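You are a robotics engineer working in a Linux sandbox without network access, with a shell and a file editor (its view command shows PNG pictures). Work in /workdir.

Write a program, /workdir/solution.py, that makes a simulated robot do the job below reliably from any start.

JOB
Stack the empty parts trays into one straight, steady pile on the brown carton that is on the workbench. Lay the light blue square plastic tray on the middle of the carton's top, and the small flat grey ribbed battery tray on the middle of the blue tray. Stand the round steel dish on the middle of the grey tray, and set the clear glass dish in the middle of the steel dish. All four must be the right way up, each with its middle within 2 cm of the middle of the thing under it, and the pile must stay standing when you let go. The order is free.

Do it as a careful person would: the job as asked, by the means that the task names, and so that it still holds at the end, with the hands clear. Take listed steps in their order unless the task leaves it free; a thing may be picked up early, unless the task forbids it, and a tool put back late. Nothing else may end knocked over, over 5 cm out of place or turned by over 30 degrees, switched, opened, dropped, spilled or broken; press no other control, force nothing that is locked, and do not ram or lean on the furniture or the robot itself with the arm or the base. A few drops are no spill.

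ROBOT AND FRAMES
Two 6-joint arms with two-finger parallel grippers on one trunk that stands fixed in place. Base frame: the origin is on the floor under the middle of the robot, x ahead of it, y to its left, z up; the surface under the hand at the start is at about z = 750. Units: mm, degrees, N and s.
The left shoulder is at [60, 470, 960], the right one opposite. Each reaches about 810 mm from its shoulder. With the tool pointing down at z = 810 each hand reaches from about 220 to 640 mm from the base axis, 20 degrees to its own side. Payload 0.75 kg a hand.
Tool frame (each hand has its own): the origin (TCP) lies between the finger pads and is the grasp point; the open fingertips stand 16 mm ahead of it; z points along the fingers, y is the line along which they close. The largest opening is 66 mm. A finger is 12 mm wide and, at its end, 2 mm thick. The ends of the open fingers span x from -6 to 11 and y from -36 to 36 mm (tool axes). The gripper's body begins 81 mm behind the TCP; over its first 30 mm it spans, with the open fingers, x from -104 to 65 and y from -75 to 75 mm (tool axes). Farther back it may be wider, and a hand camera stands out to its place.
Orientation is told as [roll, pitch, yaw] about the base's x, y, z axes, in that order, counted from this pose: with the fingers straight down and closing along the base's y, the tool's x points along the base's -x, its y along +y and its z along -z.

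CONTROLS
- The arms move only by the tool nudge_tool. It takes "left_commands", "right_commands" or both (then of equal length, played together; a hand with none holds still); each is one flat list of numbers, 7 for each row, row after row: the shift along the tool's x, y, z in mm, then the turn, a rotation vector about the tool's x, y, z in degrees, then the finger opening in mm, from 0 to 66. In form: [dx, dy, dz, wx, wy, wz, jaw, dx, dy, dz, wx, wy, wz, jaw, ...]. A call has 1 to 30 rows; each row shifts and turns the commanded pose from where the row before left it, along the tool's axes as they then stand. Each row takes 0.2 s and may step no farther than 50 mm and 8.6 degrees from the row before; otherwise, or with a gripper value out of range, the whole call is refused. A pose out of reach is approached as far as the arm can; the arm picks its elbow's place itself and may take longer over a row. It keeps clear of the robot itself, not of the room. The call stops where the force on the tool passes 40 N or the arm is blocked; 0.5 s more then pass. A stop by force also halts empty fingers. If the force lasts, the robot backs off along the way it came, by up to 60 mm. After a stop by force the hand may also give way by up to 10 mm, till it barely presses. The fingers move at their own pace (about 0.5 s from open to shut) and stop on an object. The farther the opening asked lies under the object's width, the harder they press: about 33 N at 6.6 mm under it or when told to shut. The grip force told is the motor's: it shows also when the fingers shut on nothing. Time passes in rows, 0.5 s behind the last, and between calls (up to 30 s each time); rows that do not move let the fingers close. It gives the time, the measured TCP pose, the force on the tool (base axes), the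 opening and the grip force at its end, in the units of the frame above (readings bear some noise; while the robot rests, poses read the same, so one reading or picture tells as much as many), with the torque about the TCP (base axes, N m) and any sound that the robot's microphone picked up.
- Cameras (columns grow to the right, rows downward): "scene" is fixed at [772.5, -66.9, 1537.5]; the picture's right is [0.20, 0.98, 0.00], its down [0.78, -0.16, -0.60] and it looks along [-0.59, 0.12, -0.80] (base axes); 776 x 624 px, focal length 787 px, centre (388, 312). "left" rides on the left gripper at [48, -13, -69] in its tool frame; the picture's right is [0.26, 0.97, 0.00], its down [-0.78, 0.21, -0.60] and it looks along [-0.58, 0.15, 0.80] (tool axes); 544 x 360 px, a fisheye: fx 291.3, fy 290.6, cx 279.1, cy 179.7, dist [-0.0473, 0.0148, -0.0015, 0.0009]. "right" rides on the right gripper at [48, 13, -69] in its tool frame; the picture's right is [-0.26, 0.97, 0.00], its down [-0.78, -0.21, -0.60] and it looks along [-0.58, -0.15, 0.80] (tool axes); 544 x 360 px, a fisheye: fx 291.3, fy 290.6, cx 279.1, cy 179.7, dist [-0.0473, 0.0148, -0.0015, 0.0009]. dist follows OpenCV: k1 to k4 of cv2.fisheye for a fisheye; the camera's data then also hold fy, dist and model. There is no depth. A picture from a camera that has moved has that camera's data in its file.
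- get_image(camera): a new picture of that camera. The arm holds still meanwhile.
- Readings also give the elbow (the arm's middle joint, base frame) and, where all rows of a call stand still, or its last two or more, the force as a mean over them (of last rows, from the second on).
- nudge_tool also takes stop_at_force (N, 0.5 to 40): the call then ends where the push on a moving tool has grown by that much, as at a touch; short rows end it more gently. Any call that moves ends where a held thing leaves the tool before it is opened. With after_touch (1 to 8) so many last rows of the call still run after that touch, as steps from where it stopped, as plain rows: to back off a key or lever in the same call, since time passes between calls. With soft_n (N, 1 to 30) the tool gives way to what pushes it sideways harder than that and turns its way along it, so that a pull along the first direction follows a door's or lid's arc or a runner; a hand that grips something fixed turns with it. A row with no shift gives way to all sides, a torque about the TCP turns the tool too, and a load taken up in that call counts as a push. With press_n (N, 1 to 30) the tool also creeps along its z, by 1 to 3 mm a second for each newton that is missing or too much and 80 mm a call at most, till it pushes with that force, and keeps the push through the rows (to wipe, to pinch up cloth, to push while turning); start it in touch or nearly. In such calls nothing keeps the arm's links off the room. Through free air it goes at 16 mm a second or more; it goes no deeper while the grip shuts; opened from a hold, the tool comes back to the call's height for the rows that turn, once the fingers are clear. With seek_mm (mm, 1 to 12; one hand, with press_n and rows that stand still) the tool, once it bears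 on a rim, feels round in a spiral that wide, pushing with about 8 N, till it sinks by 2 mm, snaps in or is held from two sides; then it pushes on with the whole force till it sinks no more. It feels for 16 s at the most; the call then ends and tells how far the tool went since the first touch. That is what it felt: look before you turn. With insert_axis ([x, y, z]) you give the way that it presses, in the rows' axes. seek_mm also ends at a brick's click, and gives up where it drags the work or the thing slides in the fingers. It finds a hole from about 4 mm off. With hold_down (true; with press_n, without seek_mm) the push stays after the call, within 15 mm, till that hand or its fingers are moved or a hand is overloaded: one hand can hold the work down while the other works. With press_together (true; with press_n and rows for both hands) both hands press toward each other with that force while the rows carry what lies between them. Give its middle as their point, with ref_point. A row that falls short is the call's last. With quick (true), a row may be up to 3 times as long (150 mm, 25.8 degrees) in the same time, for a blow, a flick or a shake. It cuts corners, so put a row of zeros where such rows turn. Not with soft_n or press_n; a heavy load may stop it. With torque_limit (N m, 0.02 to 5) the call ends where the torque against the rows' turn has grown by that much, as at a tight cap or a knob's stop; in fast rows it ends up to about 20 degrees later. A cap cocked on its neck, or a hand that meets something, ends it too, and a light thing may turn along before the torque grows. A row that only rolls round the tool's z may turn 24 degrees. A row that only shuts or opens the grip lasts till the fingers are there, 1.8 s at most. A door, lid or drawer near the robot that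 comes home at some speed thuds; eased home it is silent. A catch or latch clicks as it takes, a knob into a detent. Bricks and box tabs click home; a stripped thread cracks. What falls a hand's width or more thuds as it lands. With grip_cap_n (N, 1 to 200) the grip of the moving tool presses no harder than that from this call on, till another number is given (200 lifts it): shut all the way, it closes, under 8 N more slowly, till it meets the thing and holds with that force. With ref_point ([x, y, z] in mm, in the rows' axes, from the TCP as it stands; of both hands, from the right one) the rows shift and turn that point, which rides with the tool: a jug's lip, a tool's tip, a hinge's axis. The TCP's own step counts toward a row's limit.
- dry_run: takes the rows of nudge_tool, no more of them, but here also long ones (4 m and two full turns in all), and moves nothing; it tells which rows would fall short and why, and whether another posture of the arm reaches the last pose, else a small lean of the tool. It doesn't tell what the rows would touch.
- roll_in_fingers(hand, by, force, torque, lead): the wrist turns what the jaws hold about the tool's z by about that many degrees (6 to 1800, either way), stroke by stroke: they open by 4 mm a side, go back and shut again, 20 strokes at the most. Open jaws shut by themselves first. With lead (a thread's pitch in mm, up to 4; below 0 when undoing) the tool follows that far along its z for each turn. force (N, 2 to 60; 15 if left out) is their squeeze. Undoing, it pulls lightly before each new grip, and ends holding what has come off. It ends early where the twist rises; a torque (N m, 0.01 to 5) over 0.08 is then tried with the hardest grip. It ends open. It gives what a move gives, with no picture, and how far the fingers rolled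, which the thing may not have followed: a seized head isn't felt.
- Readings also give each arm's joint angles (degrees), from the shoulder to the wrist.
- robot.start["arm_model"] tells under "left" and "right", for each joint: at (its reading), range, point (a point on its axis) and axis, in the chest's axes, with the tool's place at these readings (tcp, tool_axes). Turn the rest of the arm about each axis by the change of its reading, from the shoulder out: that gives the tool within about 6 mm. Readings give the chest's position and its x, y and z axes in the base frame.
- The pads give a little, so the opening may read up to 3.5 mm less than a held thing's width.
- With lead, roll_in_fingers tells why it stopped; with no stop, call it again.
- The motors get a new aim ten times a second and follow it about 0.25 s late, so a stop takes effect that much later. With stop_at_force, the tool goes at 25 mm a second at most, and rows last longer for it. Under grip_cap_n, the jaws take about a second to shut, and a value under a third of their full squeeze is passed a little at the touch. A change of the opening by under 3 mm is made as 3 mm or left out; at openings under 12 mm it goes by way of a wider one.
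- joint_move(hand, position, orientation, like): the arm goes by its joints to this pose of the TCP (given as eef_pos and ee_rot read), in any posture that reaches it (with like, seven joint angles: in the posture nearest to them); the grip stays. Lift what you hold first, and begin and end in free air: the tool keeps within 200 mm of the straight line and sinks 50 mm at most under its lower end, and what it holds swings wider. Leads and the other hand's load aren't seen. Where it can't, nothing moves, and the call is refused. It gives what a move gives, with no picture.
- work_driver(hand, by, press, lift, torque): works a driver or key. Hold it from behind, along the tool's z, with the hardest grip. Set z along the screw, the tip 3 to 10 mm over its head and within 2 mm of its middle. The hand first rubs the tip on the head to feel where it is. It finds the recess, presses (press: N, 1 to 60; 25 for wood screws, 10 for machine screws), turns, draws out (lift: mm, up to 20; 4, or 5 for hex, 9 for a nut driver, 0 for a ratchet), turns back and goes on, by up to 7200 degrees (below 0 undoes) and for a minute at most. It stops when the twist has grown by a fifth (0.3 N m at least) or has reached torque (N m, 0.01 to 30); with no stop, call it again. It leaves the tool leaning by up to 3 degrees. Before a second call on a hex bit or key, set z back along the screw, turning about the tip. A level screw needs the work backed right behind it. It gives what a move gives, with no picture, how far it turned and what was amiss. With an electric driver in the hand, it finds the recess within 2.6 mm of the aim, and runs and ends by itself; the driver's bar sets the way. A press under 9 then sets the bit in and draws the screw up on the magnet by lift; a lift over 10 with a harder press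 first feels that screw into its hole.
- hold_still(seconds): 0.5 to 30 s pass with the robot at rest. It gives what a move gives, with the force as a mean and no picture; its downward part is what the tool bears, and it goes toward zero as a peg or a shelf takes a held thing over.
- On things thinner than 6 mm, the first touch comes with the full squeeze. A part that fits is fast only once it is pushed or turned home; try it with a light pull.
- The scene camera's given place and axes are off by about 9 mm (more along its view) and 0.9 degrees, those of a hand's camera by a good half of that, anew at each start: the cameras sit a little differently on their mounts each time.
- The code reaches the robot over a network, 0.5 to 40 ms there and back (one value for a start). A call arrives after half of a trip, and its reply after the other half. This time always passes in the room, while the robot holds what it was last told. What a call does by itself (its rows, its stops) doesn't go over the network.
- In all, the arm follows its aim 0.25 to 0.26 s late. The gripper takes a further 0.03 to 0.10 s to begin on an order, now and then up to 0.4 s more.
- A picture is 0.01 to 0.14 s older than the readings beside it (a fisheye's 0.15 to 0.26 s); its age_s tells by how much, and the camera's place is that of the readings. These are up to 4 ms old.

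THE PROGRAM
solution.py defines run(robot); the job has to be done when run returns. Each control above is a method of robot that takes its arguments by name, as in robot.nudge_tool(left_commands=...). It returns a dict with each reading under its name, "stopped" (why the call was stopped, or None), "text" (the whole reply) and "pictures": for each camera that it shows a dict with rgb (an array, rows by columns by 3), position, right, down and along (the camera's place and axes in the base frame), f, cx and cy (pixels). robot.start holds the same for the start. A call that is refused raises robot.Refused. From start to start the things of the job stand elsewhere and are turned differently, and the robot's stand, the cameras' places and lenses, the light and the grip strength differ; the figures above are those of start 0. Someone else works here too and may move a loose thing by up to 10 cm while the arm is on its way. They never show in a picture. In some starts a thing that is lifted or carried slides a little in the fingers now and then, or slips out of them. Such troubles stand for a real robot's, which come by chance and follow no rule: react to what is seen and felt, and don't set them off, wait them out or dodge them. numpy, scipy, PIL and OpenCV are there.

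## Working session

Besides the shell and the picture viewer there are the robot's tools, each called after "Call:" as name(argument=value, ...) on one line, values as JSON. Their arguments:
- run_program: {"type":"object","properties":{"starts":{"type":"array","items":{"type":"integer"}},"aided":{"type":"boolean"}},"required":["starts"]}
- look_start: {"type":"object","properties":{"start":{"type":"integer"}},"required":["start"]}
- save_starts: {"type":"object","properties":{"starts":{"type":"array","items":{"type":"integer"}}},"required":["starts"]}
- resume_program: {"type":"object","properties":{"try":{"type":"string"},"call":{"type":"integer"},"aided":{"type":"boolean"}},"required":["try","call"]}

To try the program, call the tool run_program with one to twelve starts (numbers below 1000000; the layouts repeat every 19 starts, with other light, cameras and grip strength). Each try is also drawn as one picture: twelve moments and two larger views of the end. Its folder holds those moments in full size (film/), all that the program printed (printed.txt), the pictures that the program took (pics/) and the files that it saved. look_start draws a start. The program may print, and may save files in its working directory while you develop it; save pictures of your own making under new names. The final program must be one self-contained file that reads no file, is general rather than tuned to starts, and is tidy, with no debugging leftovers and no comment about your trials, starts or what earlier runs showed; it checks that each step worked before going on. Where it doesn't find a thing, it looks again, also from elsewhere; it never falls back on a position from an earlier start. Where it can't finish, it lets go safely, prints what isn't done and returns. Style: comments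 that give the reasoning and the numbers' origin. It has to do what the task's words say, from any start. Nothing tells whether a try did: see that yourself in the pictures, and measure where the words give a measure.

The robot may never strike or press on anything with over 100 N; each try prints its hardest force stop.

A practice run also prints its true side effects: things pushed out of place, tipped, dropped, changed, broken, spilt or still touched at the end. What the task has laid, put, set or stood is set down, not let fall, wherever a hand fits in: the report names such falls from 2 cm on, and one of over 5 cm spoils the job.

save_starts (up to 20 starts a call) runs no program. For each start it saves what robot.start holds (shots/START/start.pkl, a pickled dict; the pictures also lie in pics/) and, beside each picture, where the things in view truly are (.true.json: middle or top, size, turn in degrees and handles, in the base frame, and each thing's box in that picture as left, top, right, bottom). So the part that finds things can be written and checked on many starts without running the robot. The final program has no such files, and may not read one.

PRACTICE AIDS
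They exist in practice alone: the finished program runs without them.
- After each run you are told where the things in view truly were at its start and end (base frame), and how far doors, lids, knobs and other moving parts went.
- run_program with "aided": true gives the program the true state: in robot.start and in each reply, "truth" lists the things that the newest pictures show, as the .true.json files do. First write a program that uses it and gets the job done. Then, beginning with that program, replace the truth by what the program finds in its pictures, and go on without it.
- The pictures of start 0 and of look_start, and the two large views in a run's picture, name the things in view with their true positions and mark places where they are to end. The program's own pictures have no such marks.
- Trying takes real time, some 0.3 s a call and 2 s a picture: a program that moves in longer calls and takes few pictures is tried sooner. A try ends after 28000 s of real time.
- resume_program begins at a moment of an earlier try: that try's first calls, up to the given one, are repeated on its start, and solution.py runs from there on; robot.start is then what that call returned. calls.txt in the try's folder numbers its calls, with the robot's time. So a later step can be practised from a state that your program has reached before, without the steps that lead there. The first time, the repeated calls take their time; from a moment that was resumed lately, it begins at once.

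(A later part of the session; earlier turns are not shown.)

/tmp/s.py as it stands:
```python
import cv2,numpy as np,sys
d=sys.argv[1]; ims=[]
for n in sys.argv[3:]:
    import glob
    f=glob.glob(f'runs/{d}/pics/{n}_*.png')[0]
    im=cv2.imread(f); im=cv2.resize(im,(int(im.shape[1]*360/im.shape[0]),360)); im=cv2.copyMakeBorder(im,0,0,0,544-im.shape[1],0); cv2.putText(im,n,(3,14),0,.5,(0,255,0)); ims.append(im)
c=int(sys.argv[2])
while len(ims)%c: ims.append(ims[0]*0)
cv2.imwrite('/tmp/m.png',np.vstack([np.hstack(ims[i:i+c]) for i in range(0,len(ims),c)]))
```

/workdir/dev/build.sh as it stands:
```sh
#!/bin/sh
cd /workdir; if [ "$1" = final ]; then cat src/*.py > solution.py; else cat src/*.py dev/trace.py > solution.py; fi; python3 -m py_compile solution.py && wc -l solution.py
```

Call:
run_program(starts=[251,262,274], aided=true)

```text
start 251: the program ran to its end; ended at 487 s after 309 calls; force stops 0; side effects: none; picture: runs/051_start251/film.png
truly, at the start (base frame, mm): board holder middle [400.0, 370.0, 797.0], turned -180.0 degrees; sensor board carton middle [370.0, 130.0, 775.0], turned -102.0 degrees; battery tray middle [269.0, -7.0, 754.0], turned -180.0 degrees; steel parts dish middle [251.0, -191.0, 763.0], turned -163.0 degrees; glass dish middle [306.0, 264.0, 766.0], turned -14.0 degrees; wire reel middle [400.0, 370.0, 770.0], turned 180.0 degrees; solder wire dispenser middle [486.0, -27.0, 758.0], turned 2.0 degrees; cross screwdriver middle [590.0, 285.0, 765.0], turned -175.0 degrees; sensor board middle [570.0, -30.0, 756.0], turned -96.0 degrees; controller board middle [570.0, 100.0, 758.0], turned -83.0 degrees; magnifying glass middle [570.0, 600.0, 759.0], turned -160.0 degrees; antistatic brush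 middle [672.0, 210.0, 756.0], turned -172.0 degrees; soldering iron cord middle [571.0, -238.0, 757.0]; soldering iron middle [678.0, -139.0, 794.0], turned -90.0 degrees; fume extractor switch middle [703.0, -63.0, 883.0], turned to -12.0 degrees (shut -12.0, open 12.0)
truly, at the end (base frame, mm): board holder middle [369.0, 132.0, 807.0], turned 78.0 degrees; sensor board carton middle [370.0, 130.0, 775.0], turned -102.0 degrees; battery tray middle [369.0, 135.0, 813.0], turned 169.0 degrees; steel parts dish middle [370.0, 127.0, 830.0], turned 6.0 degrees; glass dish middle [370.0, 127.0, 848.0], turned -5.0 degrees; wire reel middle [400.0, 370.0, 770.0], turned 180.0 degrees; cartridge fuse middle [495.0, -400.0, 753.0], turned -11.0 degrees; cartridge fuse middle [495.0, -450.0, 753.0], turned -11.0 degrees; usb stick middle [539.0, -491.0, 754.0], turned -110.0 degrees; leather desk pad middle [375.0, -638.0, 751.0], turned -179.0 degrees; rechargeable battery middle [600.0, -340.0, 757.0], turned -180.0 degrees; rechargeable battery middle [580.0, -530.0, 757.0], turned -180.0 degrees; soldering iron cord middle [571.0, -238.0, 757.0]; rechargeable battery middle [600.0, -500.0, 757.0], turned -180.0 degrees; magnifying glass middle [570.0, 600.0, 759.0], turned -160.0 degrees; cross screwdriver middle [590.0, 285.0, 765.0], turned -175.0 degrees
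truly, parts that move: fume extractor switch turns from -12 (shut) to 12 (open) degrees: -12 at the start, -12 to -12 on the way, -12 at the end; extractor rotor turns from 0 (shut) to 360 (open) degrees: 0 at the start, 0 to 0 on the way, 0 at the end; temperature knob turns from 0 (shut) to 240 (open) degrees: 0 at the start, 0 to 0 on the way, 0 at the end; soldering station switch turns from -12 (shut) to 12 (open) degrees: -12 at the start, -12 to -12 on the way, -12 at the end; ribbon cable turns from 0 (shut) to 80 (open) degrees: -0 at the start, -0 to -0 on the way, -0 at the end; ribbon cable turns from 0 (shut) to 80 (open) degrees: -0 at the start, -0 to -0 on the way, -0 at the end; ribbon cable turns from 0 (shut) to 80 (open) degrees: 0 at the start, 0 to 0 on the way, 0 at the end
Trouble: the blue tray is not seen in the fingers.
Trouble: the grey tray is not seen in the fingers.
Trouble: the steel dish is not seen in the fingers.
Trouble: the glass dish is not where it was last seen.
Trouble: the glass dish is nowhere to be seen.
Trouble: the glass dish is not seen in the fingers.

start 262: the program ran to its end; ended at 527 s after 336 calls; force stops 0; side effects: none; picture: runs/051_start262/film.png
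truly, at the start (base frame, mm): board holder middle [450.0, 270.0, 797.0], turned 180.0 degrees; sensor board carton middle [459.0, 101.0, 775.0], turned 4.0 degrees; battery tray middle [437.0, -40.0, 754.0], turned 180.0 degrees; steel parts dish middle [458.0, -314.0, 763.0], turned -177.0 degrees; glass dish middle [307.0, 183.0, 766.0], turned -128.0 degrees; solder wire dispenser middle [536.0, -128.0, 758.0], turned 2.0 degrees; wire reel middle [450.0, 270.0, 770.0], turned 180.0 degrees; sensor board middle [620.0, -130.0, 756.0], turned -96.0 degrees; soldering iron cord middle [621.0, -338.0, 757.0]; fume extractor switch middle [753.0, -163.0, 883.0], turned to -12.0 degrees (shut -12.0, open 12.0); controller board middle [620.0, 0.0, 758.0], turned -83.0 degrees; soldering iron middle [727.0, -240.0, 794.0], turned -90.0 degrees; cross screwdriver middle [640.0, 185.0, 765.0], turned -175.0 degrees; cartridge fuse middle [545.0, -500.0, 753.0], turned -11.0 degrees; extractor rotor middle [778.0, -120.0, 815.0], turned to 0.0 degrees (shut 0.0, open 360.0); fume extractor middle [785.0, -120.0, 824.0], turned -90.0 degrees
truly, at the end (base frame, mm): board holder middle [460.0, 99.0, 807.0], turned 154.0 degrees; sensor board carton middle [459.0, 101.0, 775.0], turned 4.0 degrees; battery tray middle [460.0, 99.0, 813.0], turned -116.0 degrees; steel parts dish middle [460.0, 104.0, 830.0], turned -60.0 degrees; glass dish middle [460.0, 104.0, 848.0], turned 176.0 degrees; wire reel middle [450.0, 270.0, 770.0], turned -180.0 degrees; cartridge fuse middle [545.0, -500.0, 753.0], turned -11.0 degrees; cartridge fuse middle [545.0, -550.0, 753.0], turned -11.0 degrees; magnifying glass middle [620.0, 500.0, 759.0], turned -160.0 degrees; soldering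 iron cord middle [621.0, -338.0, 757.0]; solder wire dispenser middle [536.0, -128.0, 758.0], turned 2.0 degrees; usb stick middle [588.0, -591.0, 754.0], turned -110.0 degrees; rechargeable battery middle [650.0, -440.0, 757.0], turned 180.0 degrees; leather desk pad middle [424.0, -738.0, 751.0], turned -179.0 degrees; rechargeable battery middle [630.0, -630.0, 757.0], turned 180.0 degrees; rechargeable battery middle [650.0, -600.0, 757.0], turned 180.0 degrees
truly, parts that move: fume extractor switch turns from -12 (shut) to 12 (open) degrees: -12 at the start, -12 to -12 on the way, -12 at the end; extractor rotor turns from 0 (shut) to 360 (open) degrees: 0 at the start, 0 to 0 on the way, 0 at the end; temperature knob turns from 0 (shut) to 240 (open) degrees: 0 at the start, 0 to 0 on the way, 0 at the end; soldering station switch turns from -12 (shut) to 12 (open) degrees: -12 at the start, -12 to -12 on the way, -12 at the end
Trouble: the blue tray is not seen in the fingers.
Trouble: the grey tray is not seen in the fingers.
Trouble: the glass dish is not where it was last seen.
Trouble: the glass dish is nowhere to be seen.
Trouble: the glass dish is not seen in the fingers.

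start 274: the program ran to its end; ended at 485 s after 303 calls; force stops 0; side effects: none; picture: runs/051_start274/film.png
truly, at the start (base frame, mm): board holder middle [450.0, 370.0, 797.0], turned 180.0 degrees; sensor board carton middle [456.0, 128.0, 775.0], turned -74.0 degrees; battery tray middle [471.0, -127.0, 754.0], turned 180.0 degrees; steel parts dish middle [285.0, -42.0, 763.0], turned 119.0 degrees; glass dish middle [297.0, 282.0, 766.0], turned 79.0 degrees; wire reel middle [450.0, 370.0, 770.0], turned 180.0 degrees; solder wire dispenser middle [536.0, -28.0, 758.0], turned 2.0 degrees; sensor board middle [620.0, -30.0, 756.0], turned -96.0 degrees; controller board middle [620.0, 100.0, 758.0], turned -83.0 degrees; cross screwdriver middle [640.0, 285.0, 765.0], turned -175.0 degrees; fume extractor switch middle [753.0, -63.0, 883.0], turned to -12.0 degrees (shut -12.0, open 12.0); soldering iron cord middle [621.0, -238.0, 757.0]; soldering iron middle [727.0, -140.0, 794.0], turned -90.0 degrees; magnifying glass middle [620.0, 600.0, 759.0], turned -160.0 degrees; antistatic brush middle [722.0, 210.0, 756.0], turned -172.0 degrees
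truly, at the end (base frame, mm): board holder middle [457.0, 128.0, 807.0], turned 136.0 degrees; sensor board carton middle [456.0, 128.0, 775.0], turned -74.0 degrees; battery tray middle [452.0, 131.0, 813.0], turned -135.0 degrees; steel parts dish middle [454.0, 127.0, 830.0], turned -116.0 degrees; glass dish middle [454.0, 127.0, 848.0], turned 45.0 degrees; wire reel middle [450.0, 370.0, 770.0], turned -180.0 degrees; cartridge fuse middle [545.0, -400.0, 753.0], turned -11.0 degrees; cartridge fuse middle [545.0, -450.0, 753.0], turned -11.0 degrees; leather desk pad middle [424.0, -638.0, 751.0], turned -179.0 degrees; usb stick middle [589.0, -491.0, 754.0], turned -110.0 degrees; magnifying glass middle [620.0, 600.0, 759.0], turned -160.0 degrees; rechargeable battery middle [650.0, -340.0, 757.0], turned 180.0 degrees; rechargeable battery middle [630.0, -530.0, 757.0], turned 180.0 degrees; soldering iron cord middle [621.0, -238.0, 757.0]; cross screwdriver middle [640.0, 285.0, 765.0], turned -175.0 degrees; rechargeable battery middle [650.0, -500.0, 757.0], turned 180.0 degrees
truly, parts that move: fume extractor switch turns from -12 (shut) to 12 (open) degrees: -12 at the start, -12 to -12 on the way, -12 at the end; extractor rotor turns from 0 (shut) to 360 (open) degrees: 0 at the start, 0 to 0 on the way, 0 at the end; temperature knob turns from 0 (shut) to 240 (open) degrees: 0 at the start, 0 to 0 on the way, 0 at the end; soldering station switch turns from -12 (shut) to 12 (open) degrees: -12 at the start, -12 to -12 on the way, -12 at the end; ribbon cable turns from 0 (shut) to 80 (open) degrees: -0 at the start, -0 to -0 on the way, -0 at the end; ribbon cable turns from 0 (shut) to 80 (open) degrees: -0 at the start, -0 to -0 on the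 way, -0 at the end; ribbon cable turns from 0 (shut) to 80 (open) degrees: 0 at the start, 0 to 0 on the way, 0 at the end
Trouble: the blue tray is not seen in the fingers.
Trouble: the grey tray is not seen in the fingers.
Trouble: the steel dish is not seen in the fingers.
Trouble: the glass dish is not where it was last seen.
Trouble: the glass dish is nowhere to be seen.
Trouble: the glass dish is no longer under the hand.
Trouble: the glass dish is not seen in the fingers.
```

```bash
cd /workdir && python3 dev/sum.py 051 | cut -c1-200
```

```text
== 051_start251 487 #309 cpu 155
    #20 PRINT INJECT drop blue tray [-22.8 -10.1  97.7]
    #23 PRINT Trouble: the blue tray is not seen in the fingers.
    #23 find
   #53 blue left 2.9 g0 lean 5 | looks 3 rel [ 0.2 -0.8] tilt 0.2/1 | tracbl 0.83 holdbl 0.81 tracca 0.49
    #79 slid from 0.62 hold+ grey tray 0.70 0.72 s2 [ 0.1 1. -2.7 1.1 -2.1 -0.4] err [19.8 -2.8 -2.9] yaw 0 tilt 2.6/0 sp0.6
    #84 PRINT INJECT drop grey tray [-2.3  1.7 39.2]
    #86 PRINT Trouble: the grey tray is not seen in the fingers.
    #86 find
    #105 slid from 0.64 hold+ grey tray 0.71 0.62 s0 [ 0.9 -0.5 -1. -1.1 -0.4 -0.4] err [16.6 -3.6 -0.1] yaw -0 tilt 1.6/1 sp0.6
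    #109 slid from 0.69 hold+ grey tray 0.76 0.62 s1 [ 0.3 -0.4 1.4 -1.5 -3. -0.9] err [16.5 -3.4 1.4] yaw -0 tilt 3.6/1 sp0.6
   #111 grey left 1.0 g0 lean 5 | looks 4 rel [1.9 0. ] tilt 1.5/4 | tracgr 0.75 holdgr 0.64 tracbl 0.76
    #138 PRINT INJECT drop steel dish [ 11.2 -21.1  54.1]
    #141 PRINT Trouble: the steel dish is not seen in the fingers.
    #141 find
   #165 steel left 0.2 g0 lean 5 | looks 3 rel [0.3 0.2] tilt 0.3/0 | tracst 0.79 holdst 0.86 tracbl 0.86
    #179 PRINT Trouble: the glass dish is not where it was last seen.
    #179 find
    #244 PRINT Trouble: the glass dish is nowhere to be seen.
    #244 find
    #271 PRINT INJECT drop glass dish [ 0.5  0.3 31.1]
    #274 PRINT Trouble: the glass dish is not seen in the fingers.
    #274 find
   #300 glass left 0.1 g0 lean 5 | looks 4 rel [0.8 1.5] tilt 0.3/1 | tracgl 0.79 holdgl 0.74 tracbl 0.78 tracst 0.55
   END blue 2 z800.0 t0 grey 3 z809.0 t0 steel 8 z817.5 t0 glass 0 z832.0 t1
== 051_start262 527 #336 cpu 150
    #23 PRINT INJECT drop blue tray [36.7 65.2 97.3]
    #26 PRINT Trouble: the blue tray is not seen in the fingers.
    #26 find
   #57 blue left 9.6 g0 lean 5 | looks 3 rel [-1.   0.4] tilt 0.6/1 | tracbl 0.77 holdbl 0.63 tracca 0.83
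    #91 PRINT INJECT drop grey tray [ 1.1 -0.5 19.8]
    #93 PRINT Trouble: the grey tray is not seen in the fingers.
    #93 find
   #127 grey left 2.8 g0 lean 14 | looks 4 rel [-1.8 -2.3] tilt 0.4/5 | tracgr 0.73 holdgr 0.65 tracbl 0.65
    #129 slid from 0.63 hold+ grey tray 0.71 0.59 s1 [ 0.2 0.6 2.4 2.4 -1.1 -0. ] err [ 5.2 -5.6 0.2] yaw 0 tilt 2.6/2 sp0.5
    #162 PRINT INJECT drop steel dish [ 0.6  0.9 14.1]
    #166 slid from 0.33 hold* steel dish 0.54 0.63 s7 [ 1.5 0.1 -11.1 4.9 3.6 2.4] err [-2.7 0.6 3.4] yaw 0 tilt 5.1/2 sp1.5
    #168 slid from 0.33 hold* steel dish 0.55 0.64 s7 [ 1.6 0. -11.4 4.5 3.6 2.3] err [-3.4 0.7 3.1] yaw 0 tilt 4.8/2 sp1.5
    #170 slid from 0.31 hold* steel dish 0.56 0.64 s7 [ 1.7 -0.2 -11.7 4.2 3.7 2.3] err [-2.9 0.7 3.1] yaw 0 tilt 4.5/2 sp1.5
    #173 slid from 0.74 hold+ steel dish 0.81 0.70 s1 [ 1.2 -1.7 -2.4 -4.1 -0.9 -1.3] err [-2.2 -0.4 0.5] yaw 0 tilt 4.6/4 sp1.5
   #176 steel right 3.5 g0 lean 29 | looks 5 rel [0.1 0. ] tilt 0.8/1 | tracst 0.84 holdst 0.31 tracbl 0.78
    #192 PRINT Trouble: the glass dish is not where it was last seen.
    #192 find
    #269 PRINT Trouble: the glass dish is nowhere to be seen.
    #269 find
    #292 PRINT INJECT drop glass dish [-2.5 -1.6 63.7]
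    #295 PRINT Trouble: the glass dish is not seen in the fingers.
    #295 find
   #327 glass left 0.4 g0 lean 14 | looks 3 rel [ 4.3 -1. ] tilt 0.1/1 | tracgl 0.83 holdgl 0.76 tracbl 0.74 tracst 0.65
   END blue 2 z800.0 t0 grey 0 z809.0 t0 steel 5 z817.5 t0 glass 0 z832.0 t1
== 051_start274 485 #303 cpu 168
    #20 PRINT INJECT drop blue tray [ 0.6  1.7 99.5]
    #23 PRINT Trouble: the blue tray is not seen in the fingers.
    #23 find
   #46 blue left 8.0 g0 lean 5 | looks 3 rel [1.1 0.7] tilt 0.2/1 | tracbl 0.88 holdbl 0.88 tracca 0.64
    #74 PRINT INJECT drop grey tray [-0.8 -1.2 36.6]
    #76 PRINT Trouble: the grey tray is not seen in the fingers.
    #76 find
   #100 grey left 1.8 g0 lean 5 | looks 3 rel [1.2 0.8] tilt 1.9/0 | tracgr 0.71 holdgr 0.62 tracbl 0.77
    #126 PRINT INJECT drop steel dish [-0.9  2.3 31.6]
    #129 PRINT Trouble: the steel dish is not seen in the fingers.
    #129 find
   #152 steel left 0.2 g0 lean 5 | looks 3 rel [2.5 1.5] tilt 0.1/1 | tracst 0.75 holdst 0.83 tracbl 0.85
    #167 PRINT Trouble: the glass dish is not where it was last seen.
    #167 find
    #223 PRINT Trouble: the glass dish is nowhere to be seen.
    #223 find
    #238 PRINT Trouble: the glass dish is no longer under the hand.
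    #260 PRINT INJECT drop glass dish [ 1.2 -0.4 48.5]
    #263 PRINT Trouble: the glass dish is not seen in the fingers.
    #263 find
   #294 glass left 0.2 g0 lean 5 | looks 3 rel [3.5 0.3] tilt 0.1/1 | tracgl 0.83 holdgl 0.85 tracbl 0.81 tracst 0.59
   END blue 1 z800.0 t0 grey 6 z809.0 t0 steel 4 z817.5 t0 glass 0 z832.0 t2
```

```bash
cd /workdir && sh dev/build.sh final && cp solution.py old/solution_v10.py && rm -rf old/src_v10 && cp -r src old/src_v10 && grep -n -i -e 'truth' -e 'open(' -e 'inject' solution.py; python3 -m pyflakes solution.py 2>/dev/null
```

```text
1476 solution.py
```

Call:
run_program(starts=[330,331,332,333,334,335,336,337,338,339,340,341])

```text
start 330: the program ran to its end; ended at 391 s after 159 calls; force stops 0; side effects: none; picture: runs/052_start330/film.png
truly, at the start (base frame, mm): board holder middle [450.0, 320.0, 797.0], turned -180.0 degrees; sensor board carton middle [424.0, 33.0, 775.0], turned 2.0 degrees; battery tray middle [477.0, -158.0, 754.0], turned -180.0 degrees; steel parts dish middle [301.0, -91.0, 763.0], turned -86.0 degrees; glass dish middle [323.0, 282.0, 766.0], turned -69.0 degrees; wire reel middle [450.0, 320.0, 770.0], turned 180.0 degrees; solder wire dispenser middle [536.0, -77.0, 758.0], turned 2.0 degrees; cross screwdriver middle [640.0, 235.0, 765.0], turned -175.0 degrees; sensor board middle [620.0, -80.0, 756.0], turned -96.0 degrees; controller board middle [620.0, 50.0, 758.0], turned -83.0 degrees; magnifying glass middle [620.0, 550.0, 759.0], turned -160.0 degrees; antistatic brush middle [722.0, 160.0, 756.0], turned -172.0 degrees; fume extractor switch middle [753.0, -113.0, 883.0], turned to -12.0 degrees (shut -12.0, open 12.0); soldering iron cord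 middle [621.0, -288.0, 757.0]; soldering iron middle [728.0, -189.0, 794.0], turned -90.0 degrees
truly, at the end (base frame, mm): board holder middle [450.0, 320.0, 797.0], turned -180.0 degrees; sensor board carton middle [424.0, 33.0, 775.0], turned 2.0 degrees; battery tray middle [477.0, -158.0, 754.0], turned -180.0 degrees; steel parts dish middle [301.0, -91.0, 763.0], turned -86.0 degrees; glass dish middle [323.0, 282.0, 766.0], turned -69.0 degrees; cartridge fuse middle [545.0, -450.0, 753.0], turned -11.0 degrees; cartridge fuse middle [545.0, -500.0, 753.0], turned -11.0 degrees; leather desk pad middle [425.0, -688.0, 751.0], turned -179.0 degrees; usb stick middle [589.0, -541.0, 754.0], turned -110.0 degrees; soldering iron cord middle [621.0, -288.0, 757.0]; rechargeable battery middle [650.0, -390.0, 757.0], turned -180.0 degrees; rechargeable battery middle [630.0, -580.0, 757.0], turned -180.0 degrees; rechargeable battery middle [650.0, -550.0, 757.0], turned -180.0 degrees; solder wire dispenser middle [536.0, -77.0, 758.0], turned 2.0 degrees; debug adapter middle [466.0, -762.0, 766.0], turned -180.0 degrees
truly, parts that move: fume extractor switch turns from -12 (shut) to 12 (open) degrees: -12 at the start, -12 to -12 on the way, -12 at the end; extractor rotor turns from 0 (shut) to 360 (open) degrees: 0 at the start, 0 to 0 on the way, 0 at the end; temperature knob turns from 0 (shut) to 240 (open) degrees: 0 at the start, 0 to 0 on the way, 0 at the end; soldering station switch turns from -12 (shut) to 12 (open) degrees: -12 at the start, -12 to -12 on the way, -12 at the end; ribbon cable turns from 0 (shut) to 80 (open) degrees: 0 at the start, 0 to 0 on the way, 0 at the end; ribbon cable turns from 0 (shut) to 80 (open) degrees: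 -0 at the start, -0 to -0 on the way, -0 at the end; ribbon cable turns from 0 (shut) to 80 (open) degrees: -0 at the start, -0 to -0 on the way, -0 at the end; ribbon cable turns from 0 (shut) to 80 (open) degrees: 0 at the start, 0 to 0 on the way, 0 at the end
Trouble: neither arm can take the blue tray to the pile.
Trouble: neither arm can take the blue tray to the pile.
Trouble: neither arm can take the blue tray to the pile.
Trouble: neither arm can take the blue tray to the pile.
Trouble: neither arm can take the blue tray to the pile.
Trouble: neither arm can take the blue tray to the pile.
Trouble: neither arm can take the blue tray to the pile.
Trouble: neither arm can take the blue tray to the pile.
Trouble: neither arm can take the blue tray to the pile.
Trouble: neither arm can take the blue tray to the pile.
Trouble: neither arm can take the blue tray to the pile.
Trouble: neither arm can take the blue tray to the pile.
Not done: the blue tray is not on the middle of the carton.
Not done: the grey tray is not on the middle of the blue tray.
Not done: the steel dish is not on the middle of the grey tray.
Not done: the glass dish is not on the middle of the steel dish.

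start 331: the program ran to its end; ended at 211 s after 137 calls; force stops 0; side effects: none; picture: runs/052_start331/film.png
truly, at the start (base frame, mm): board holder middle [450.0, 370.0, 797.0], turned 180.0 degrees; sensor board carton middle [456.0, 128.0, 775.0], turned -74.0 degrees; battery tray middle [471.0, -127.0, 754.0], turned 180.0 degrees; steel parts dish middle [285.0, -42.0, 763.0], turned 119.0 degrees; glass dish middle [297.0, 282.0, 766.0], turned 79.0 degrees; wire reel middle [450.0, 370.0, 770.0], turned 180.0 degrees; cross screwdriver middle [640.0, 285.0, 765.0], turned -175.0 degrees; solder wire dispenser middle [536.0, -28.0, 758.0], turned 2.0 degrees; magnifying glass middle [620.0, 600.0, 759.0], turned -160.0 degrees; antistatic brush middle [722.0, 210.0, 756.0], turned -172.0 degrees; sensor board middle [620.0, -30.0, 756.0], turned -96.0 degrees; controller board middle [620.0, 100.0, 758.0], turned -83.0 degrees; soldering iron cord middle [621.0, -238.0, 757.0]; fume extractor switch middle [753.0, -63.0, 883.0], turned to -12.0 degrees (shut -12.0, open 12.0); soldering iron middle [727.0, -140.0, 794.0], turned -90.0 degrees
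truly, at the end (base frame, mm): board holder middle [459.0, 131.0, 807.0], turned 136.0 degrees; sensor board carton middle [456.0, 128.0, 775.0], turned -74.0 degrees; battery tray middle [457.0, 129.0, 813.0], turned -133.0 degrees; steel parts dish middle [457.0, 128.0, 830.0], turned -135.0 degrees; glass dish middle [457.0, 128.0, 848.0], turned -8.0 degrees; wire reel middle [450.0, 370.0, 770.0], turned 180.0 degrees; cartridge fuse middle [545.0, -400.0, 753.0], turned -11.0 degrees; cartridge fuse middle [545.0, -450.0, 753.0], turned -11.0 degrees; leather desk pad middle [424.0, -638.0, 751.0], turned -179.0 degrees; usb stick middle [589.0, -491.0, 754.0], turned -110.0 degrees; magnifying glass middle [620.0, 600.0, 759.0], turned -160.0 degrees; debug adapter middle [466.0, -713.0, 766.0], turned -180.0 degrees; rechargeable battery middle [630.0, -530.0, 757.0], turned 180.0 degrees; rechargeable battery middle [650.0, -340.0, 757.0], turned 180.0 degrees; cross screwdriver middle [640.0, 285.0, 765.0], turned -175.0 degrees; soldering iron cord middle [621.0, -238.0, 757.0]
truly, parts that move: fume extractor switch turns from -12 (shut) to 12 (open) degrees: -12 at the start, -12 to -12 on the way, -12 at the end; extractor rotor turns from 0 (shut) to 360 (open) degrees: 0 at the start, 0 to 0 on the way, 0 at the end; ribbon cable turns from 0 (shut) to 80 (open) degrees: -0 at the start, -0 to -0 on the way, -0 at the end
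Trouble: the glass dish is no longer under the hand.

start 332: the program ran to its end; ended at 196 s after 132 calls; force stops 0; side effects: none; picture: runs/052_start332/film.png
truly, at the start (base frame, mm): board holder middle [500.0, 320.0, 797.0], turned -180.0 degrees; sensor board carton middle [420.0, 152.0, 775.0], turned 95.0 degrees; battery tray middle [366.0, -44.0, 754.0], turned -180.0 degrees; steel parts dish middle [454.0, -284.0, 763.0], turned 76.0 degrees; glass dish middle [371.0, 310.0, 766.0], turned 154.0 degrees; wire reel middle [500.0, 320.0, 770.0], turned 180.0 degrees; solder wire dispenser middle [586.0, -77.0, 758.0], turned 2.0 degrees; sensor board middle [670.0, -80.0, 756.0], turned -96.0 degrees; controller board middle [670.0, 50.0, 758.0], turned -83.0 degrees; cross screwdriver middle [690.0, 235.0, 765.0], turned -175.0 degrees; magnifying glass middle [670.0, 550.0, 759.0], turned -160.0 degrees; soldering iron cord middle [671.0, -288.0, 757.0]
truly, at the end (base frame, mm): board holder middle [421.0, 151.0, 807.0], turned 95.0 degrees; sensor board carton middle [420.0, 152.0, 775.0], turned 95.0 degrees; battery tray middle [420.0, 152.0, 813.0], turned -176.0 degrees; steel parts dish middle [419.0, 150.0, 830.0], turned -145.0 degrees; glass dish middle [419.0, 150.0, 848.0], turned 122.0 degrees; wire reel middle [500.0, 320.0, 770.0], turned 180.0 degrees; cartridge fuse middle [595.0, -450.0, 753.0], turned -11.0 degrees; cartridge fuse middle [595.0, -500.0, 753.0], turned -11.0 degrees; leather desk pad middle [475.0, -688.0, 751.0], turned -179.0 degrees; usb stick middle [639.0, -541.0, 754.0], turned -110.0 degrees; magnifying glass middle [670.0, 550.0, 759.0], turned -160.0 degrees; soldering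 iron cord middle [671.0, -288.0, 757.0]; rechargeable battery middle [700.0, -390.0, 757.0], turned -180.0 degrees
truly, parts that move: fume extractor switch turns from -12 (shut) to 12 (open) degrees: -12 at the start, -12 to -12 on the way, -12 at the end; temperature knob turns from 0 (shut) to 240 (open) degrees: 0 at the start, 0 to 0 on the way, 0 at the end

start 333: the program ran to its end; ended at 252 s after 153 calls; force stops 0; side effects: none; picture: runs/052_start333/film.png
truly, at the start (base frame, mm): board holder middle [450.0, 270.0, 797.0], turned 180.0 degrees; sensor board carton middle [457.0, 86.0, 775.0], turned -10.0 degrees; battery tray middle [367.0, -72.0, 754.0], turned 180.0 degrees; steel parts dish middle [361.0, -351.0, 763.0], turned -173.0 degrees; glass dish middle [289.0, 277.0, 766.0], turned -24.0 degrees; wire reel middle [450.0, 270.0, 770.0], turned 180.0 degrees; solder wire dispenser middle [536.0, -128.0, 758.0], turned 2.0 degrees; sensor board middle [620.0, -130.0, 756.0], turned -96.0 degrees; controller board middle [620.0, 0.0, 758.0], turned -83.0 degrees; cross screwdriver middle [640.0, 185.0, 765.0], turned -175.0 degrees; fume extractor switch middle [753.0, -163.0, 883.0], turned to -12.0 degrees (shut -12.0, open 12.0); soldering iron cord middle [621.0, -338.0, 757.0]; soldering iron middle [727.0, -240.0, 794.0], turned -90.0 degrees; antistatic brush middle [722.0, 110.0, 756.0], turned -172.0 degrees; extractor rotor middle [778.0, -120.0, 815.0], turned to 0.0 degrees (shut 0.0, open 360.0); fume extractor middle [785.0, -120.0, 824.0], turned -90.0 degrees
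truly, at the end (base frame, mm): board holder middle [457.0, 86.0, 807.0], turned 170.0 degrees; sensor board carton middle [457.0, 86.0, 775.0], turned -10.0 degrees; battery tray middle [454.0, 84.0, 813.0], turned -100.0 degrees; steel parts dish middle [456.0, 86.0, 830.0], turned -60.0 degrees; glass dish middle [456.0, 86.0, 848.0], turned -111.0 degrees; wire reel middle [450.0, 270.0, 770.0], turned 180.0 degrees; cartridge fuse middle [545.0, -500.0, 753.0], turned -11.0 degrees; cartridge fuse middle [545.0, -550.0, 753.0], turned -11.0 degrees; magnifying glass middle [620.0, 500.0, 759.0], turned -160.0 degrees; soldering iron cord middle [621.0, -338.0, 757.0]; usb stick middle [588.0, -591.0, 754.0], turned -110.0 degrees; solder wire dispenser middle [536.0, -128.0, 758.0], turned 2.0 degrees; rechargeable battery middle [650.0, -440.0, 757.0], turned 180.0 degrees; leather desk pad middle [424.0, -738.0, 751.0], turned -179.0 degrees; rechargeable battery middle [630.0, -630.0, 757.0], turned 180.0 degrees; rechargeable battery middle [650.0, -600.0, 757.0], turned 180.0 degrees
truly, parts that move: fume extractor switch turns from -12 (shut) to 12 (open) degrees: -12 at the start, -12 to -12 on the way, -12 at the end; extractor rotor turns from 0 (shut) to 360 (open) degrees: 0 at the start, 0 to 0 on the way, 0 at the end
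Trouble: the left arm's move ended early (stopped in row 9 (left hand): the held thing left the tool; the commanded pose is now the measured one).

start 334: the program ran to its end; ended at 209 s after 134 calls; force stops 0; side effects: none; picture: runs/052_start334/film.png
truly, at the start (base frame, mm): board holder middle [400.0, 270.0, 797.0], turned 180.0 degrees; sensor board carton middle [297.0, 49.0, 775.0], turned -85.0 degrees; battery tray middle [409.0, -235.0, 754.0], turned 180.0 degrees; steel parts dish middle [305.0, -267.0, 763.0], turned -76.0 degrees; glass dish middle [283.0, 185.0, 766.0], turned -99.0 degrees; wire reel middle [400.0, 270.0, 770.0], turned 180.0 degrees; solder wire dispenser middle [486.0, -128.0, 758.0], turned 2.0 degrees; cross screwdriver middle [590.0, 185.0, 765.0], turned -175.0 degrees; controller board middle [570.0, 0.0, 758.0], turned -83.0 degrees; sensor board middle [570.0, -130.0, 756.0], turned -96.0 degrees; antistatic brush middle [672.0, 110.0, 756.0], turned -172.0 degrees; fume extractor switch middle [703.0, -163.0, 883.0], turned to -12.0 degrees (shut -12.0, open 12.0); soldering iron middle [677.0, -240.0, 794.0], turned -90.0 degrees; soldering iron cord middle [571.0, -338.0, 757.0]; magnifying glass middle [570.0, 500.0, 759.0], turned -160.0 degrees; extractor rotor middle [728.0, -120.0, 815.0], turned to 0.0 degrees (shut 0.0, open 360.0)
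truly, at the end (base frame, mm): board holder middle [299.0, 49.0, 807.0], turned -175.0 degrees; sensor board carton middle [297.0, 49.0, 775.0], turned -85.0 degrees; battery tray middle [296.0, 48.0, 813.0], turned -85.0 degrees; steel parts dish middle [296.0, 53.0, 830.0], turned 15.0 degrees; glass dish middle [296.0, 53.0, 848.0], turned -2.0 degrees; wire reel middle [400.0, 270.0, 770.0], turned -180.0 degrees; cartridge fuse middle [495.0, -500.0, 753.0], turned -11.0 degrees; cartridge fuse middle [495.0, -550.0, 753.0], turned -11.0 degrees; soldering iron cord middle [571.0, -338.0, 757.0]; rechargeable battery middle [600.0, -440.0, 757.0], turned 180.0 degrees; usb stick middle [538.0, -591.0, 754.0], turned -110.0 degrees; solder wire dispenser middle [486.0, -128.0, 758.0], turned 2.0 degrees; leather desk pad middle [374.0, -738.0, 751.0], turned -179.0 degrees; rechargeable battery middle [600.0, -600.0, 757.0], turned 180.0 degrees; cross screwdriver middle [590.0, 185.0, 765.0], turned -175.0 degrees; rechargeable battery middle [580.0, -630.0, 757.0], turned 180.0 degrees
truly, parts that move: fume extractor switch turns from -12 (shut) to 12 (open) degrees: -12 at the start, -12 to -12 on the way, -12 at the end; extractor rotor turns from 0 (shut) to 360 (open) degrees: 0 at the start, 0 to 0 on the way, 0 at the end; temperature knob turns from 0 (shut) to 240 (open) degrees: 0 at the start, 0 to 0 on the way, 0 at the end

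start 335: the program ran to its end; ended at 220 s after 147 calls; force stops 0; side effects: none; picture: runs/052_start335/film.png
truly, at the start (base frame, mm): board holder middle [400.0, 270.0, 797.0], turned -180.0 degrees; sensor board carton middle [332.0, 79.0, 775.0], turned -88.0 degrees; battery tray middle [283.0, -163.0, 754.0], turned -180.0 degrees; steel parts dish middle [333.0, -339.0, 763.0], turned -108.0 degrees; glass dish middle [286.0, 246.0, 766.0], turned -3.0 degrees; wire reel middle [400.0, 270.0, 770.0], turned 180.0 degrees; cross screwdriver middle [590.0, 185.0, 765.0], turned -175.0 degrees; solder wire dispenser middle [486.0, -127.0, 758.0], turned 2.0 degrees; controller board middle [570.0, 0.0, 758.0], turned -83.0 degrees; antistatic brush middle [672.0, 110.0, 756.0], turned -172.0 degrees; sensor board middle [570.0, -130.0, 756.0], turned -96.0 degrees; fume extractor switch middle [703.0, -163.0, 883.0], turned to -12.0 degrees (shut -12.0, open 12.0); soldering iron cord middle [571.0, -338.0, 757.0]; magnifying glass middle [570.0, 500.0, 759.0], turned -160.0 degrees; soldering iron middle [678.0, -239.0, 794.0], turned -90.0 degrees
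truly, at the end (base frame, mm): board holder middle [332.0, 80.0, 807.0], turned -179.0 degrees; sensor board carton middle [332.0, 79.0, 775.0], turned -88.0 degrees; battery tray middle [332.0, 78.0, 813.0], turned 90.0 degrees; steel parts dish middle [333.0, 78.0, 830.0], turned -3.0 degrees; glass dish middle [333.0, 78.0, 848.0], turned -60.0 degrees; wire reel middle [400.0, 270.0, 770.0], turned 180.0 degrees; cartridge fuse middle [495.0, -500.0, 753.0], turned -11.0 degrees; cartridge fuse middle [495.0, -550.0, 753.0], turned -11.0 degrees; magnifying glass middle [570.0, 500.0, 759.0], turned -160.0 degrees; soldering iron cord middle [571.0, -338.0, 757.0]; rechargeable battery middle [600.0, -440.0, 757.0], turned -180.0 degrees; usb stick middle [539.0, -591.0, 754.0], turned -110.0 degrees; solder wire dispenser middle [486.0, -127.0, 758.0], turned 2.0 degrees; leather desk pad middle [375.0, -738.0, 751.0], turned -179.0 degrees; rechargeable battery middle [600.0, -600.0, 757.0], turned -180.0 degrees; rechargeable battery middle [580.0, -630.0, 757.0], turned -180.0 degrees
truly, parts that move: fume extractor switch turns from -12 (shut) to 12 (open) degrees: -12 at the start, -12 to -12 on the way, -12 at the end; temperature knob turns from 0 (shut) to 240 (open) degrees: 0 at the start, 0 to 0 on the way, 0 at the end; extractor rotor turns from 0 (shut) to 360 (open) degrees: 0 at the start, 0 to 0 on the way, 0 at the end

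start 336: the program ran to its end; ended at 236 s after 158 calls; force stops 0; side effects: none; picture: runs/052_start336/film.png
truly, at the start (base frame, mm): board holder middle [500.0, 220.0, 797.0], turned 180.0 degrees; sensor board carton middle [467.0, 5.0, 775.0], turned -165.0 degrees; battery tray middle [455.0, -153.0, 754.0], turned 180.0 degrees; steel parts dish middle [342.0, -262.0, 763.0], turned 90.0 degrees; glass dish middle [321.0, 139.0, 766.0], turned 36.0 degrees; wire reel middle [500.0, 220.0, 770.0], turned 180.0 degrees; solder wire dispenser middle [586.0, -178.0, 758.0], turned 2.0 degrees; controller board middle [670.0, -50.0, 758.0], turned -83.0 degrees
truly, at the end (base frame, mm): board holder middle [468.0, 2.0, 807.0], turned 105.0 degrees; sensor board carton middle [467.0, 5.0, 775.0], turned -165.0 degrees; battery tray middle [464.0, 2.0, 813.0], turned -165.0 degrees; steel parts dish middle [464.0, 2.0, 830.0], turned 179.0 degrees; glass dish middle [464.0, 3.0, 848.0], turned -22.0 degrees; wire reel middle [500.0, 220.0, 770.0], turned 180.0 degrees; magnifying glass middle [670.0, 450.0, 759.0], turned -160.0 degrees; leather desk pad middle [474.0, -788.0, 751.0], turned -179.0 degrees; red test probe middle [381.0, -930.0, 756.0], turned -87.0 degrees; black test probe middle [409.0, -917.0, 756.0], turned -85.0 degrees
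truly, parts that move: fume extractor switch turns from -12 (shut) to 12 (open) degrees: -12 at the start, -12 to -12 on the way, -12 at the end; extractor rotor turns from 0 (shut) to 360 (open) degrees: 0 at the start, 0 to 0 on the way, 0 at the end

start 337: the program ran to its end; ended at 206 s after 132 calls; force stops 0; side effects: none; picture: runs/052_start337/film.png
truly, at the start (base frame, mm): board holder middle [450.0, 270.0, 797.0], turned 180.0 degrees; sensor board carton middle [436.0, 83.0, 775.0], turned 176.0 degrees; battery tray middle [361.0, -81.0, 754.0], turned 180.0 degrees; steel parts dish middle [459.0, -323.0, 763.0], turned 33.0 degrees; glass dish middle [301.0, 45.0, 766.0], turned 87.0 degrees; solder wire dispenser middle [536.0, -128.0, 758.0], turned 2.0 degrees; wire reel middle [450.0, 270.0, 770.0], turned 180.0 degrees; sensor board middle [620.0, -130.0, 756.0], turned -96.0 degrees; soldering iron cord middle [621.0, -338.0, 757.0]; soldering iron middle [727.0, -240.0, 794.0], turned -90.0 degrees; controller board middle [620.0, 0.0, 758.0], turned -83.0 degrees; fume extractor switch middle [753.0, -163.0, 883.0], turned to -12.0 degrees (shut -12.0, open 12.0); cross screwdriver middle [640.0, 185.0, 765.0], turned -175.0 degrees; cartridge fuse middle [545.0, -500.0, 753.0], turned -11.0 degrees; rechargeable battery middle [650.0, -440.0, 757.0], turned 180.0 degrees; soldering iron stand middle [755.0, -240.0, 779.0], turned 180.0 degrees
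truly, at the end (base frame, mm): board holder middle [437.0, 82.0, 807.0], turned 176.0 degrees; sensor board carton middle [436.0, 83.0, 775.0], turned 176.0 degrees; battery tray middle [437.0, 80.0, 813.0], turned -94.0 degrees; steel parts dish middle [441.0, 80.0, 830.0], turned 140.0 degrees; glass dish middle [441.0, 80.0, 848.0], turned 22.0 degrees; cartridge fuse middle [545.0, -500.0, 753.0], turned -11.0 degrees; cartridge fuse middle [545.0, -550.0, 753.0], turned -11.0 degrees; soldering iron cord middle [621.0, -338.0, 757.0]; usb stick middle [588.0, -591.0, 754.0], turned -110.0 degrees; solder wire dispenser middle [536.0, -128.0, 758.0], turned 2.0 degrees; rechargeable battery middle [650.0, -440.0, 757.0], turned 180.0 degrees; leather desk pad middle [424.0, -738.0, 751.0], turned -179.0 degrees; rechargeable battery middle [630.0, -630.0, 757.0], turned 180.0 degrees
truly, parts that move: fume extractor switch turns from -12 (shut) to 12 (open) degrees: -12 at the start, -12 to -12 on the way, -12 at the end; extractor rotor turns from 0 (shut) to 360 (open) degrees: 0 at the start, 0 to 0 on the way, 0 at the end; temperature knob turns from 0 (shut) to 240 (open) degrees: 0 at the start, 0 to 0 on the way, 0 at the end

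start 338: the program ran to its end; ended at 192 s after 126 calls; force stops 0; side effects: none; picture: runs/052_start338/film.png
truly, at the start (base frame, mm): board holder middle [450.0, 270.0, 797.0], turned 180.0 degrees; sensor board carton middle [459.0, 101.0, 775.0], turned 4.0 degrees; battery tray middle [437.0, -40.0, 754.0], turned 180.0 degrees; steel parts dish middle [458.0, -314.0, 763.0], turned -177.0 degrees; glass dish middle [307.0, 183.0, 766.0], turned -128.0 degrees; wire reel middle [450.0, 270.0, 770.0], turned 180.0 degrees; solder wire dispenser middle [536.0, -128.0, 758.0], turned 2.0 degrees; sensor board middle [620.0, -130.0, 756.0], turned -96.0 degrees; controller board middle [620.0, 0.0, 758.0], turned -83.0 degrees; cross screwdriver middle [640.0, 185.0, 765.0], turned -175.0 degrees; soldering iron cord middle [621.0, -338.0, 757.0]; fume extractor switch middle [753.0, -163.0, 883.0], turned to -12.0 degrees (shut -12.0, open 12.0); soldering iron middle [727.0, -240.0, 794.0], turned -90.0 degrees; antistatic brush middle [722.0, 110.0, 756.0], turned -172.0 degrees
truly, at the end (base frame, mm): board holder middle [461.0, 100.0, 807.0], turned 94.0 degrees; sensor board carton middle [459.0, 101.0, 775.0], turned 4.0 degrees; battery tray middle [457.0, 99.0, 813.0], turned -177.0 degrees; steel parts dish middle [459.0, 102.0, 830.0], turned -72.0 degrees; glass dish middle [459.0, 102.0, 848.0], turned 171.0 degrees; wire reel middle [450.0, 271.0, 770.0], turned 180.0 degrees; cartridge fuse middle [545.0, -500.0, 753.0], turned -11.0 degrees; cartridge fuse middle [545.0, -550.0, 753.0], turned -11.0 degrees; magnifying glass middle [620.0, 500.0, 759.0], turned -160.0 degrees; soldering iron cord middle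 [621.0, -338.0, 757.0]; solder wire dispenser middle [536.0, -128.0, 758.0], turned 2.0 degrees; usb stick middle [588.0, -591.0, 754.0], turned -110.0 degrees; rechargeable battery middle [650.0, -440.0, 757.0], turned 180.0 degrees; leather desk pad middle [424.0, -738.0, 751.0], turned -179.0 degrees; rechargeable battery middle [630.0, -630.0, 757.0], turned 180.0 degrees; rechargeable battery middle [650.0, -600.0, 757.0], turned 180.0 degrees
truly, parts that move: fume extractor switch turns from -12 (shut) to 12 (open) degrees: -12 at the start, -12 to -12 on the way, -12 at the end; extractor rotor turns from 0 (shut) to 360 (open) degrees: 0 at the start, 0 to 0 on the way, 0 at the end; temperature knob turns from 0 (shut) to 240 (open) degrees: 0 at the start, 0 to 0 on the way, 0 at the end

start 339: the program ran to its end; ended at 196 s after 131 calls; force stops 0; side effects: none; picture: runs/052_start339/film.png
truly, at the start (base frame, mm): board holder middle [450.0, 270.0, 797.0], turned 180.0 degrees; sensor board carton middle [446.0, 24.0, 775.0], turned 105.0 degrees; battery tray middle [446.0, -147.0, 754.0], turned 180.0 degrees; steel parts dish middle [417.0, -275.0, 763.0], turned 124.0 degrees; glass dish middle [293.0, 109.0, 766.0], turned -81.0 degrees; wire reel middle [450.0, 270.0, 770.0], turned 180.0 degrees; cross screwdriver middle [640.0, 185.0, 765.0], turned -175.0 degrees; solder wire dispenser middle [536.0, -128.0, 758.0], turned 2.0 degrees; controller board middle [620.0, 0.0, 758.0], turned -83.0 degrees; antistatic brush middle [722.0, 110.0, 756.0], turned -172.0 degrees; sensor board middle [620.0, -130.0, 756.0], turned -96.0 degrees; magnifying glass middle [620.0, 500.0, 759.0], turned -160.0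 degrees
truly, at the end (base frame, mm): board holder middle [446.0, 23.0, 807.0], turned 105.0 degrees; sensor board carton middle [446.0, 24.0, 775.0], turned 105.0 degrees; battery tray middle [448.0, 24.0, 813.0], turned -164.0 degrees; steel parts dish middle [449.0, 27.0, 830.0], turned -162.0 degrees; glass dish middle [449.0, 27.0, 848.0], turned -152.0 degrees; wire reel middle [450.0, 270.0, 770.0], turned -180.0 degrees; cartridge fuse middle [545.0, -500.0, 753.0], turned -11.0 degrees; cartridge fuse middle [545.0, -550.0, 753.0], turned -11.0 degrees; soldering iron cord middle [621.0, -338.0, 757.0]; usb stick middle [588.0, -591.0, 754.0], turned -110.0 degrees; solder wire dispenser middle [536.0, -128.0, 758.0], turned 2.0 degrees; rechargeable battery middle [650.0, -440.0, 757.0], turned 180.0 degrees; leather desk pad middle [424.0, -738.0, 751.0], turned -179.0 degrees; rechargeable battery middle [630.0, -630.0, 757.0], turned 180.0 degrees; rechargeable battery middle [650.0, -600.0, 757.0], turned 180.0 degrees
truly, parts that move: fume extractor switch turns from -12 (shut) to 12 (open) degrees: -12 at the start, -12 to -12 on the way, -12 at the end; extractor rotor turns from 0 (shut) to 360 (open) degrees: 0 at the start, 0 to 0 on the way, 0 at the end

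start 340: the program ran to its end; ended at 197 s after 133 calls; force stops 0; side effects: none; picture: runs/052_start340/film.png
truly, at the start (base frame, mm): board holder middle [450.0, 270.0, 797.0], turned -180.0 degrees; sensor board carton middle [486.0, 39.0, 775.0], turned 89.0 degrees; battery tray middle [399.0, -99.0, 754.0], turned -180.0 degrees; steel parts dish middle [328.0, -250.0, 763.0], turned 170.0 degrees; glass dish middle [371.0, 163.0, 766.0], turned -160.0 degrees; wire reel middle [450.0, 270.0, 770.0], turned 180.0 degrees; cross screwdriver middle [640.0, 185.0, 765.0], turned -175.0 degrees; controller board middle [620.0, 0.0, 758.0], turned -83.0 degrees; solder wire dispenser middle [536.0, -127.0, 758.0], turned 2.0 degrees; antistatic brush middle [722.0, 110.0, 756.0], turned -172.0 degrees; magnifying glass middle [620.0, 500.0, 759.0], turned -160.0 degrees; sensor board middle [620.0, -130.0, 756.0], turned -96.0 degrees
truly, at the end (base frame, mm): board holder middle [487.0, 40.0, 807.0], turned 134.0 degrees; sensor board carton middle [486.0, 39.0, 775.0], turned 89.0 degrees; battery tray middle [482.0, 38.0, 813.0], turned -135.0 degrees; steel parts dish middle [483.0, 40.0, 830.0], turned -101.0 degrees; glass dish middle [483.0, 40.0, 848.0], turned 156.0 degrees; wire reel middle [450.0, 270.0, 770.0], turned 180.0 degrees; leather desk pad middle [425.0, -738.0, 751.0], turned -179.0 degrees; red test probe middle [331.0, -880.0, 756.0], turned -87.0 degrees; magnifying glass middle [620.0, 500.0, 759.0], turned -160.0 degrees; black test probe middle [360.0, -867.0, 756.0], turned -85.0 degrees; blue hook-up wire middle [413.0, -884.0, 777.0]; debug adapter middle [466.0, -812.0, 766.0], turned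 -180.0 degrees; red hook-up wire middle [417.0, -887.0, 780.0]; black hook-up wire middle [420.0, -887.0, 777.0]; orange hook-up wire middle [425.0, -889.0, 774.0]; ribbon cable middle [464.0, -837.0, 766.0], turned to -0.0 degrees (shut 0.0, open 80.0)
truly, parts that move: extractor rotor turns from 0 (shut) to 360 (open) degrees: 0 at the start, 0 to 0 on the way, 0 at the end; fume extractor switch turns from -12 (shut) to 12 (open) degrees: -12 at the start, -12 to -12 on the way, -12 at the end; ribbon cable turns from 0 (shut) to 80 (open) degrees: -0 at the start, -0 to -0 on the way, -0 at the end

start 341: the program ran to its end; ended at 215 s after 144 calls; force stops 0; side effects: none; picture: runs/052_start341/film.png
truly, at the start (base frame, mm): board holder middle [500.0, 320.0, 797.0], turned 180.0 degrees; sensor board carton middle [444.0, 76.0, 775.0], turned 89.0 degrees; battery tray middle [412.0, -94.0, 754.0], turned 180.0 degrees; steel parts dish middle [448.0, -278.0, 763.0], turned -87.0 degrees; glass dish middle [374.0, 256.0, 766.0], turned -60.0 degrees; solder wire dispenser middle [586.0, -78.0, 758.0], turned 2.0 degrees; wire reel middle [500.0, 320.0, 770.0], turned 180.0 degrees; sensor board middle [670.0, -80.0, 756.0], turned -96.0 degrees; controller board middle [670.0, 50.0, 758.0], turned -83.0 degrees
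truly, at the end (base frame, mm): board holder middle [447.0, 72.0, 807.0], turned 134.0 degrees; sensor board carton middle [444.0, 76.0, 775.0], turned 89.0 degrees; battery tray middle [443.0, 67.0, 813.0], turned -136.0 degrees; steel parts dish middle [442.0, 71.0, 830.0], turned 16.0 degrees; glass dish middle [442.0, 71.0, 848.0], turned -118.0 degrees; wire reel middle [500.0, 320.0, 770.0], turned 180.0 degrees; cartridge fuse middle [595.0, -450.0, 753.0], turned -11.0 degrees; cartridge fuse middle [595.0, -500.0, 753.0], turned -11.0 degrees; leather desk pad middle [474.0, -688.0, 751.0], turned -179.0 degrees; usb stick middle [639.0, -541.0, 754.0], turned -110.0 degrees; magnifying glass middle [670.0, 550.0, 759.0], turned -160.0 degrees; soldering iron cord middle [671.0, -288.0, 757.0]; rechargeable battery middle [700.0, -390.0, 757.0], turned 180.0 degrees
truly, parts that move: fume extractor switch turns from -12 (shut) to 12 (open) degrees: -12 at the start, -12 to -12 on the way, -12 at the end; extractor rotor turns from 0 (shut) to 360 (open) degrees: 0 at the start, 0 to 0 on the way, 0 at the end; temperature knob turns from 0 (shut) to 240 (open) degrees: 0 at the start, 0 to 0 on the way, 0 at the end
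```

```bash
cd /workdir; ls runs/052_start330/pics | grep png | head -30 | tr '\n' ' '; python3 /tmp/s.py 052_start330 3 $(ls runs/052_start330/pics | grep png | sed -n 4,15p | cut -c1-3)
```

```text
000_left.png 000_right.png 000_scene.png 004_scene.png 005_scene.png 007_right.png 010_right.png 012_right.png 015_right.png 017_scene.png 020_right.png 023_right.png 027_left.png 030_left.png 034_right.png 037_right.png 039_right.png 042_right.png 046_left.png 048_scene.png 050_right.png 055_right.png 059_scene.png 061_left.png 065_right.png 067_right.png 071_left.png 073_left.png 074_scene.png 076_left.png 
```

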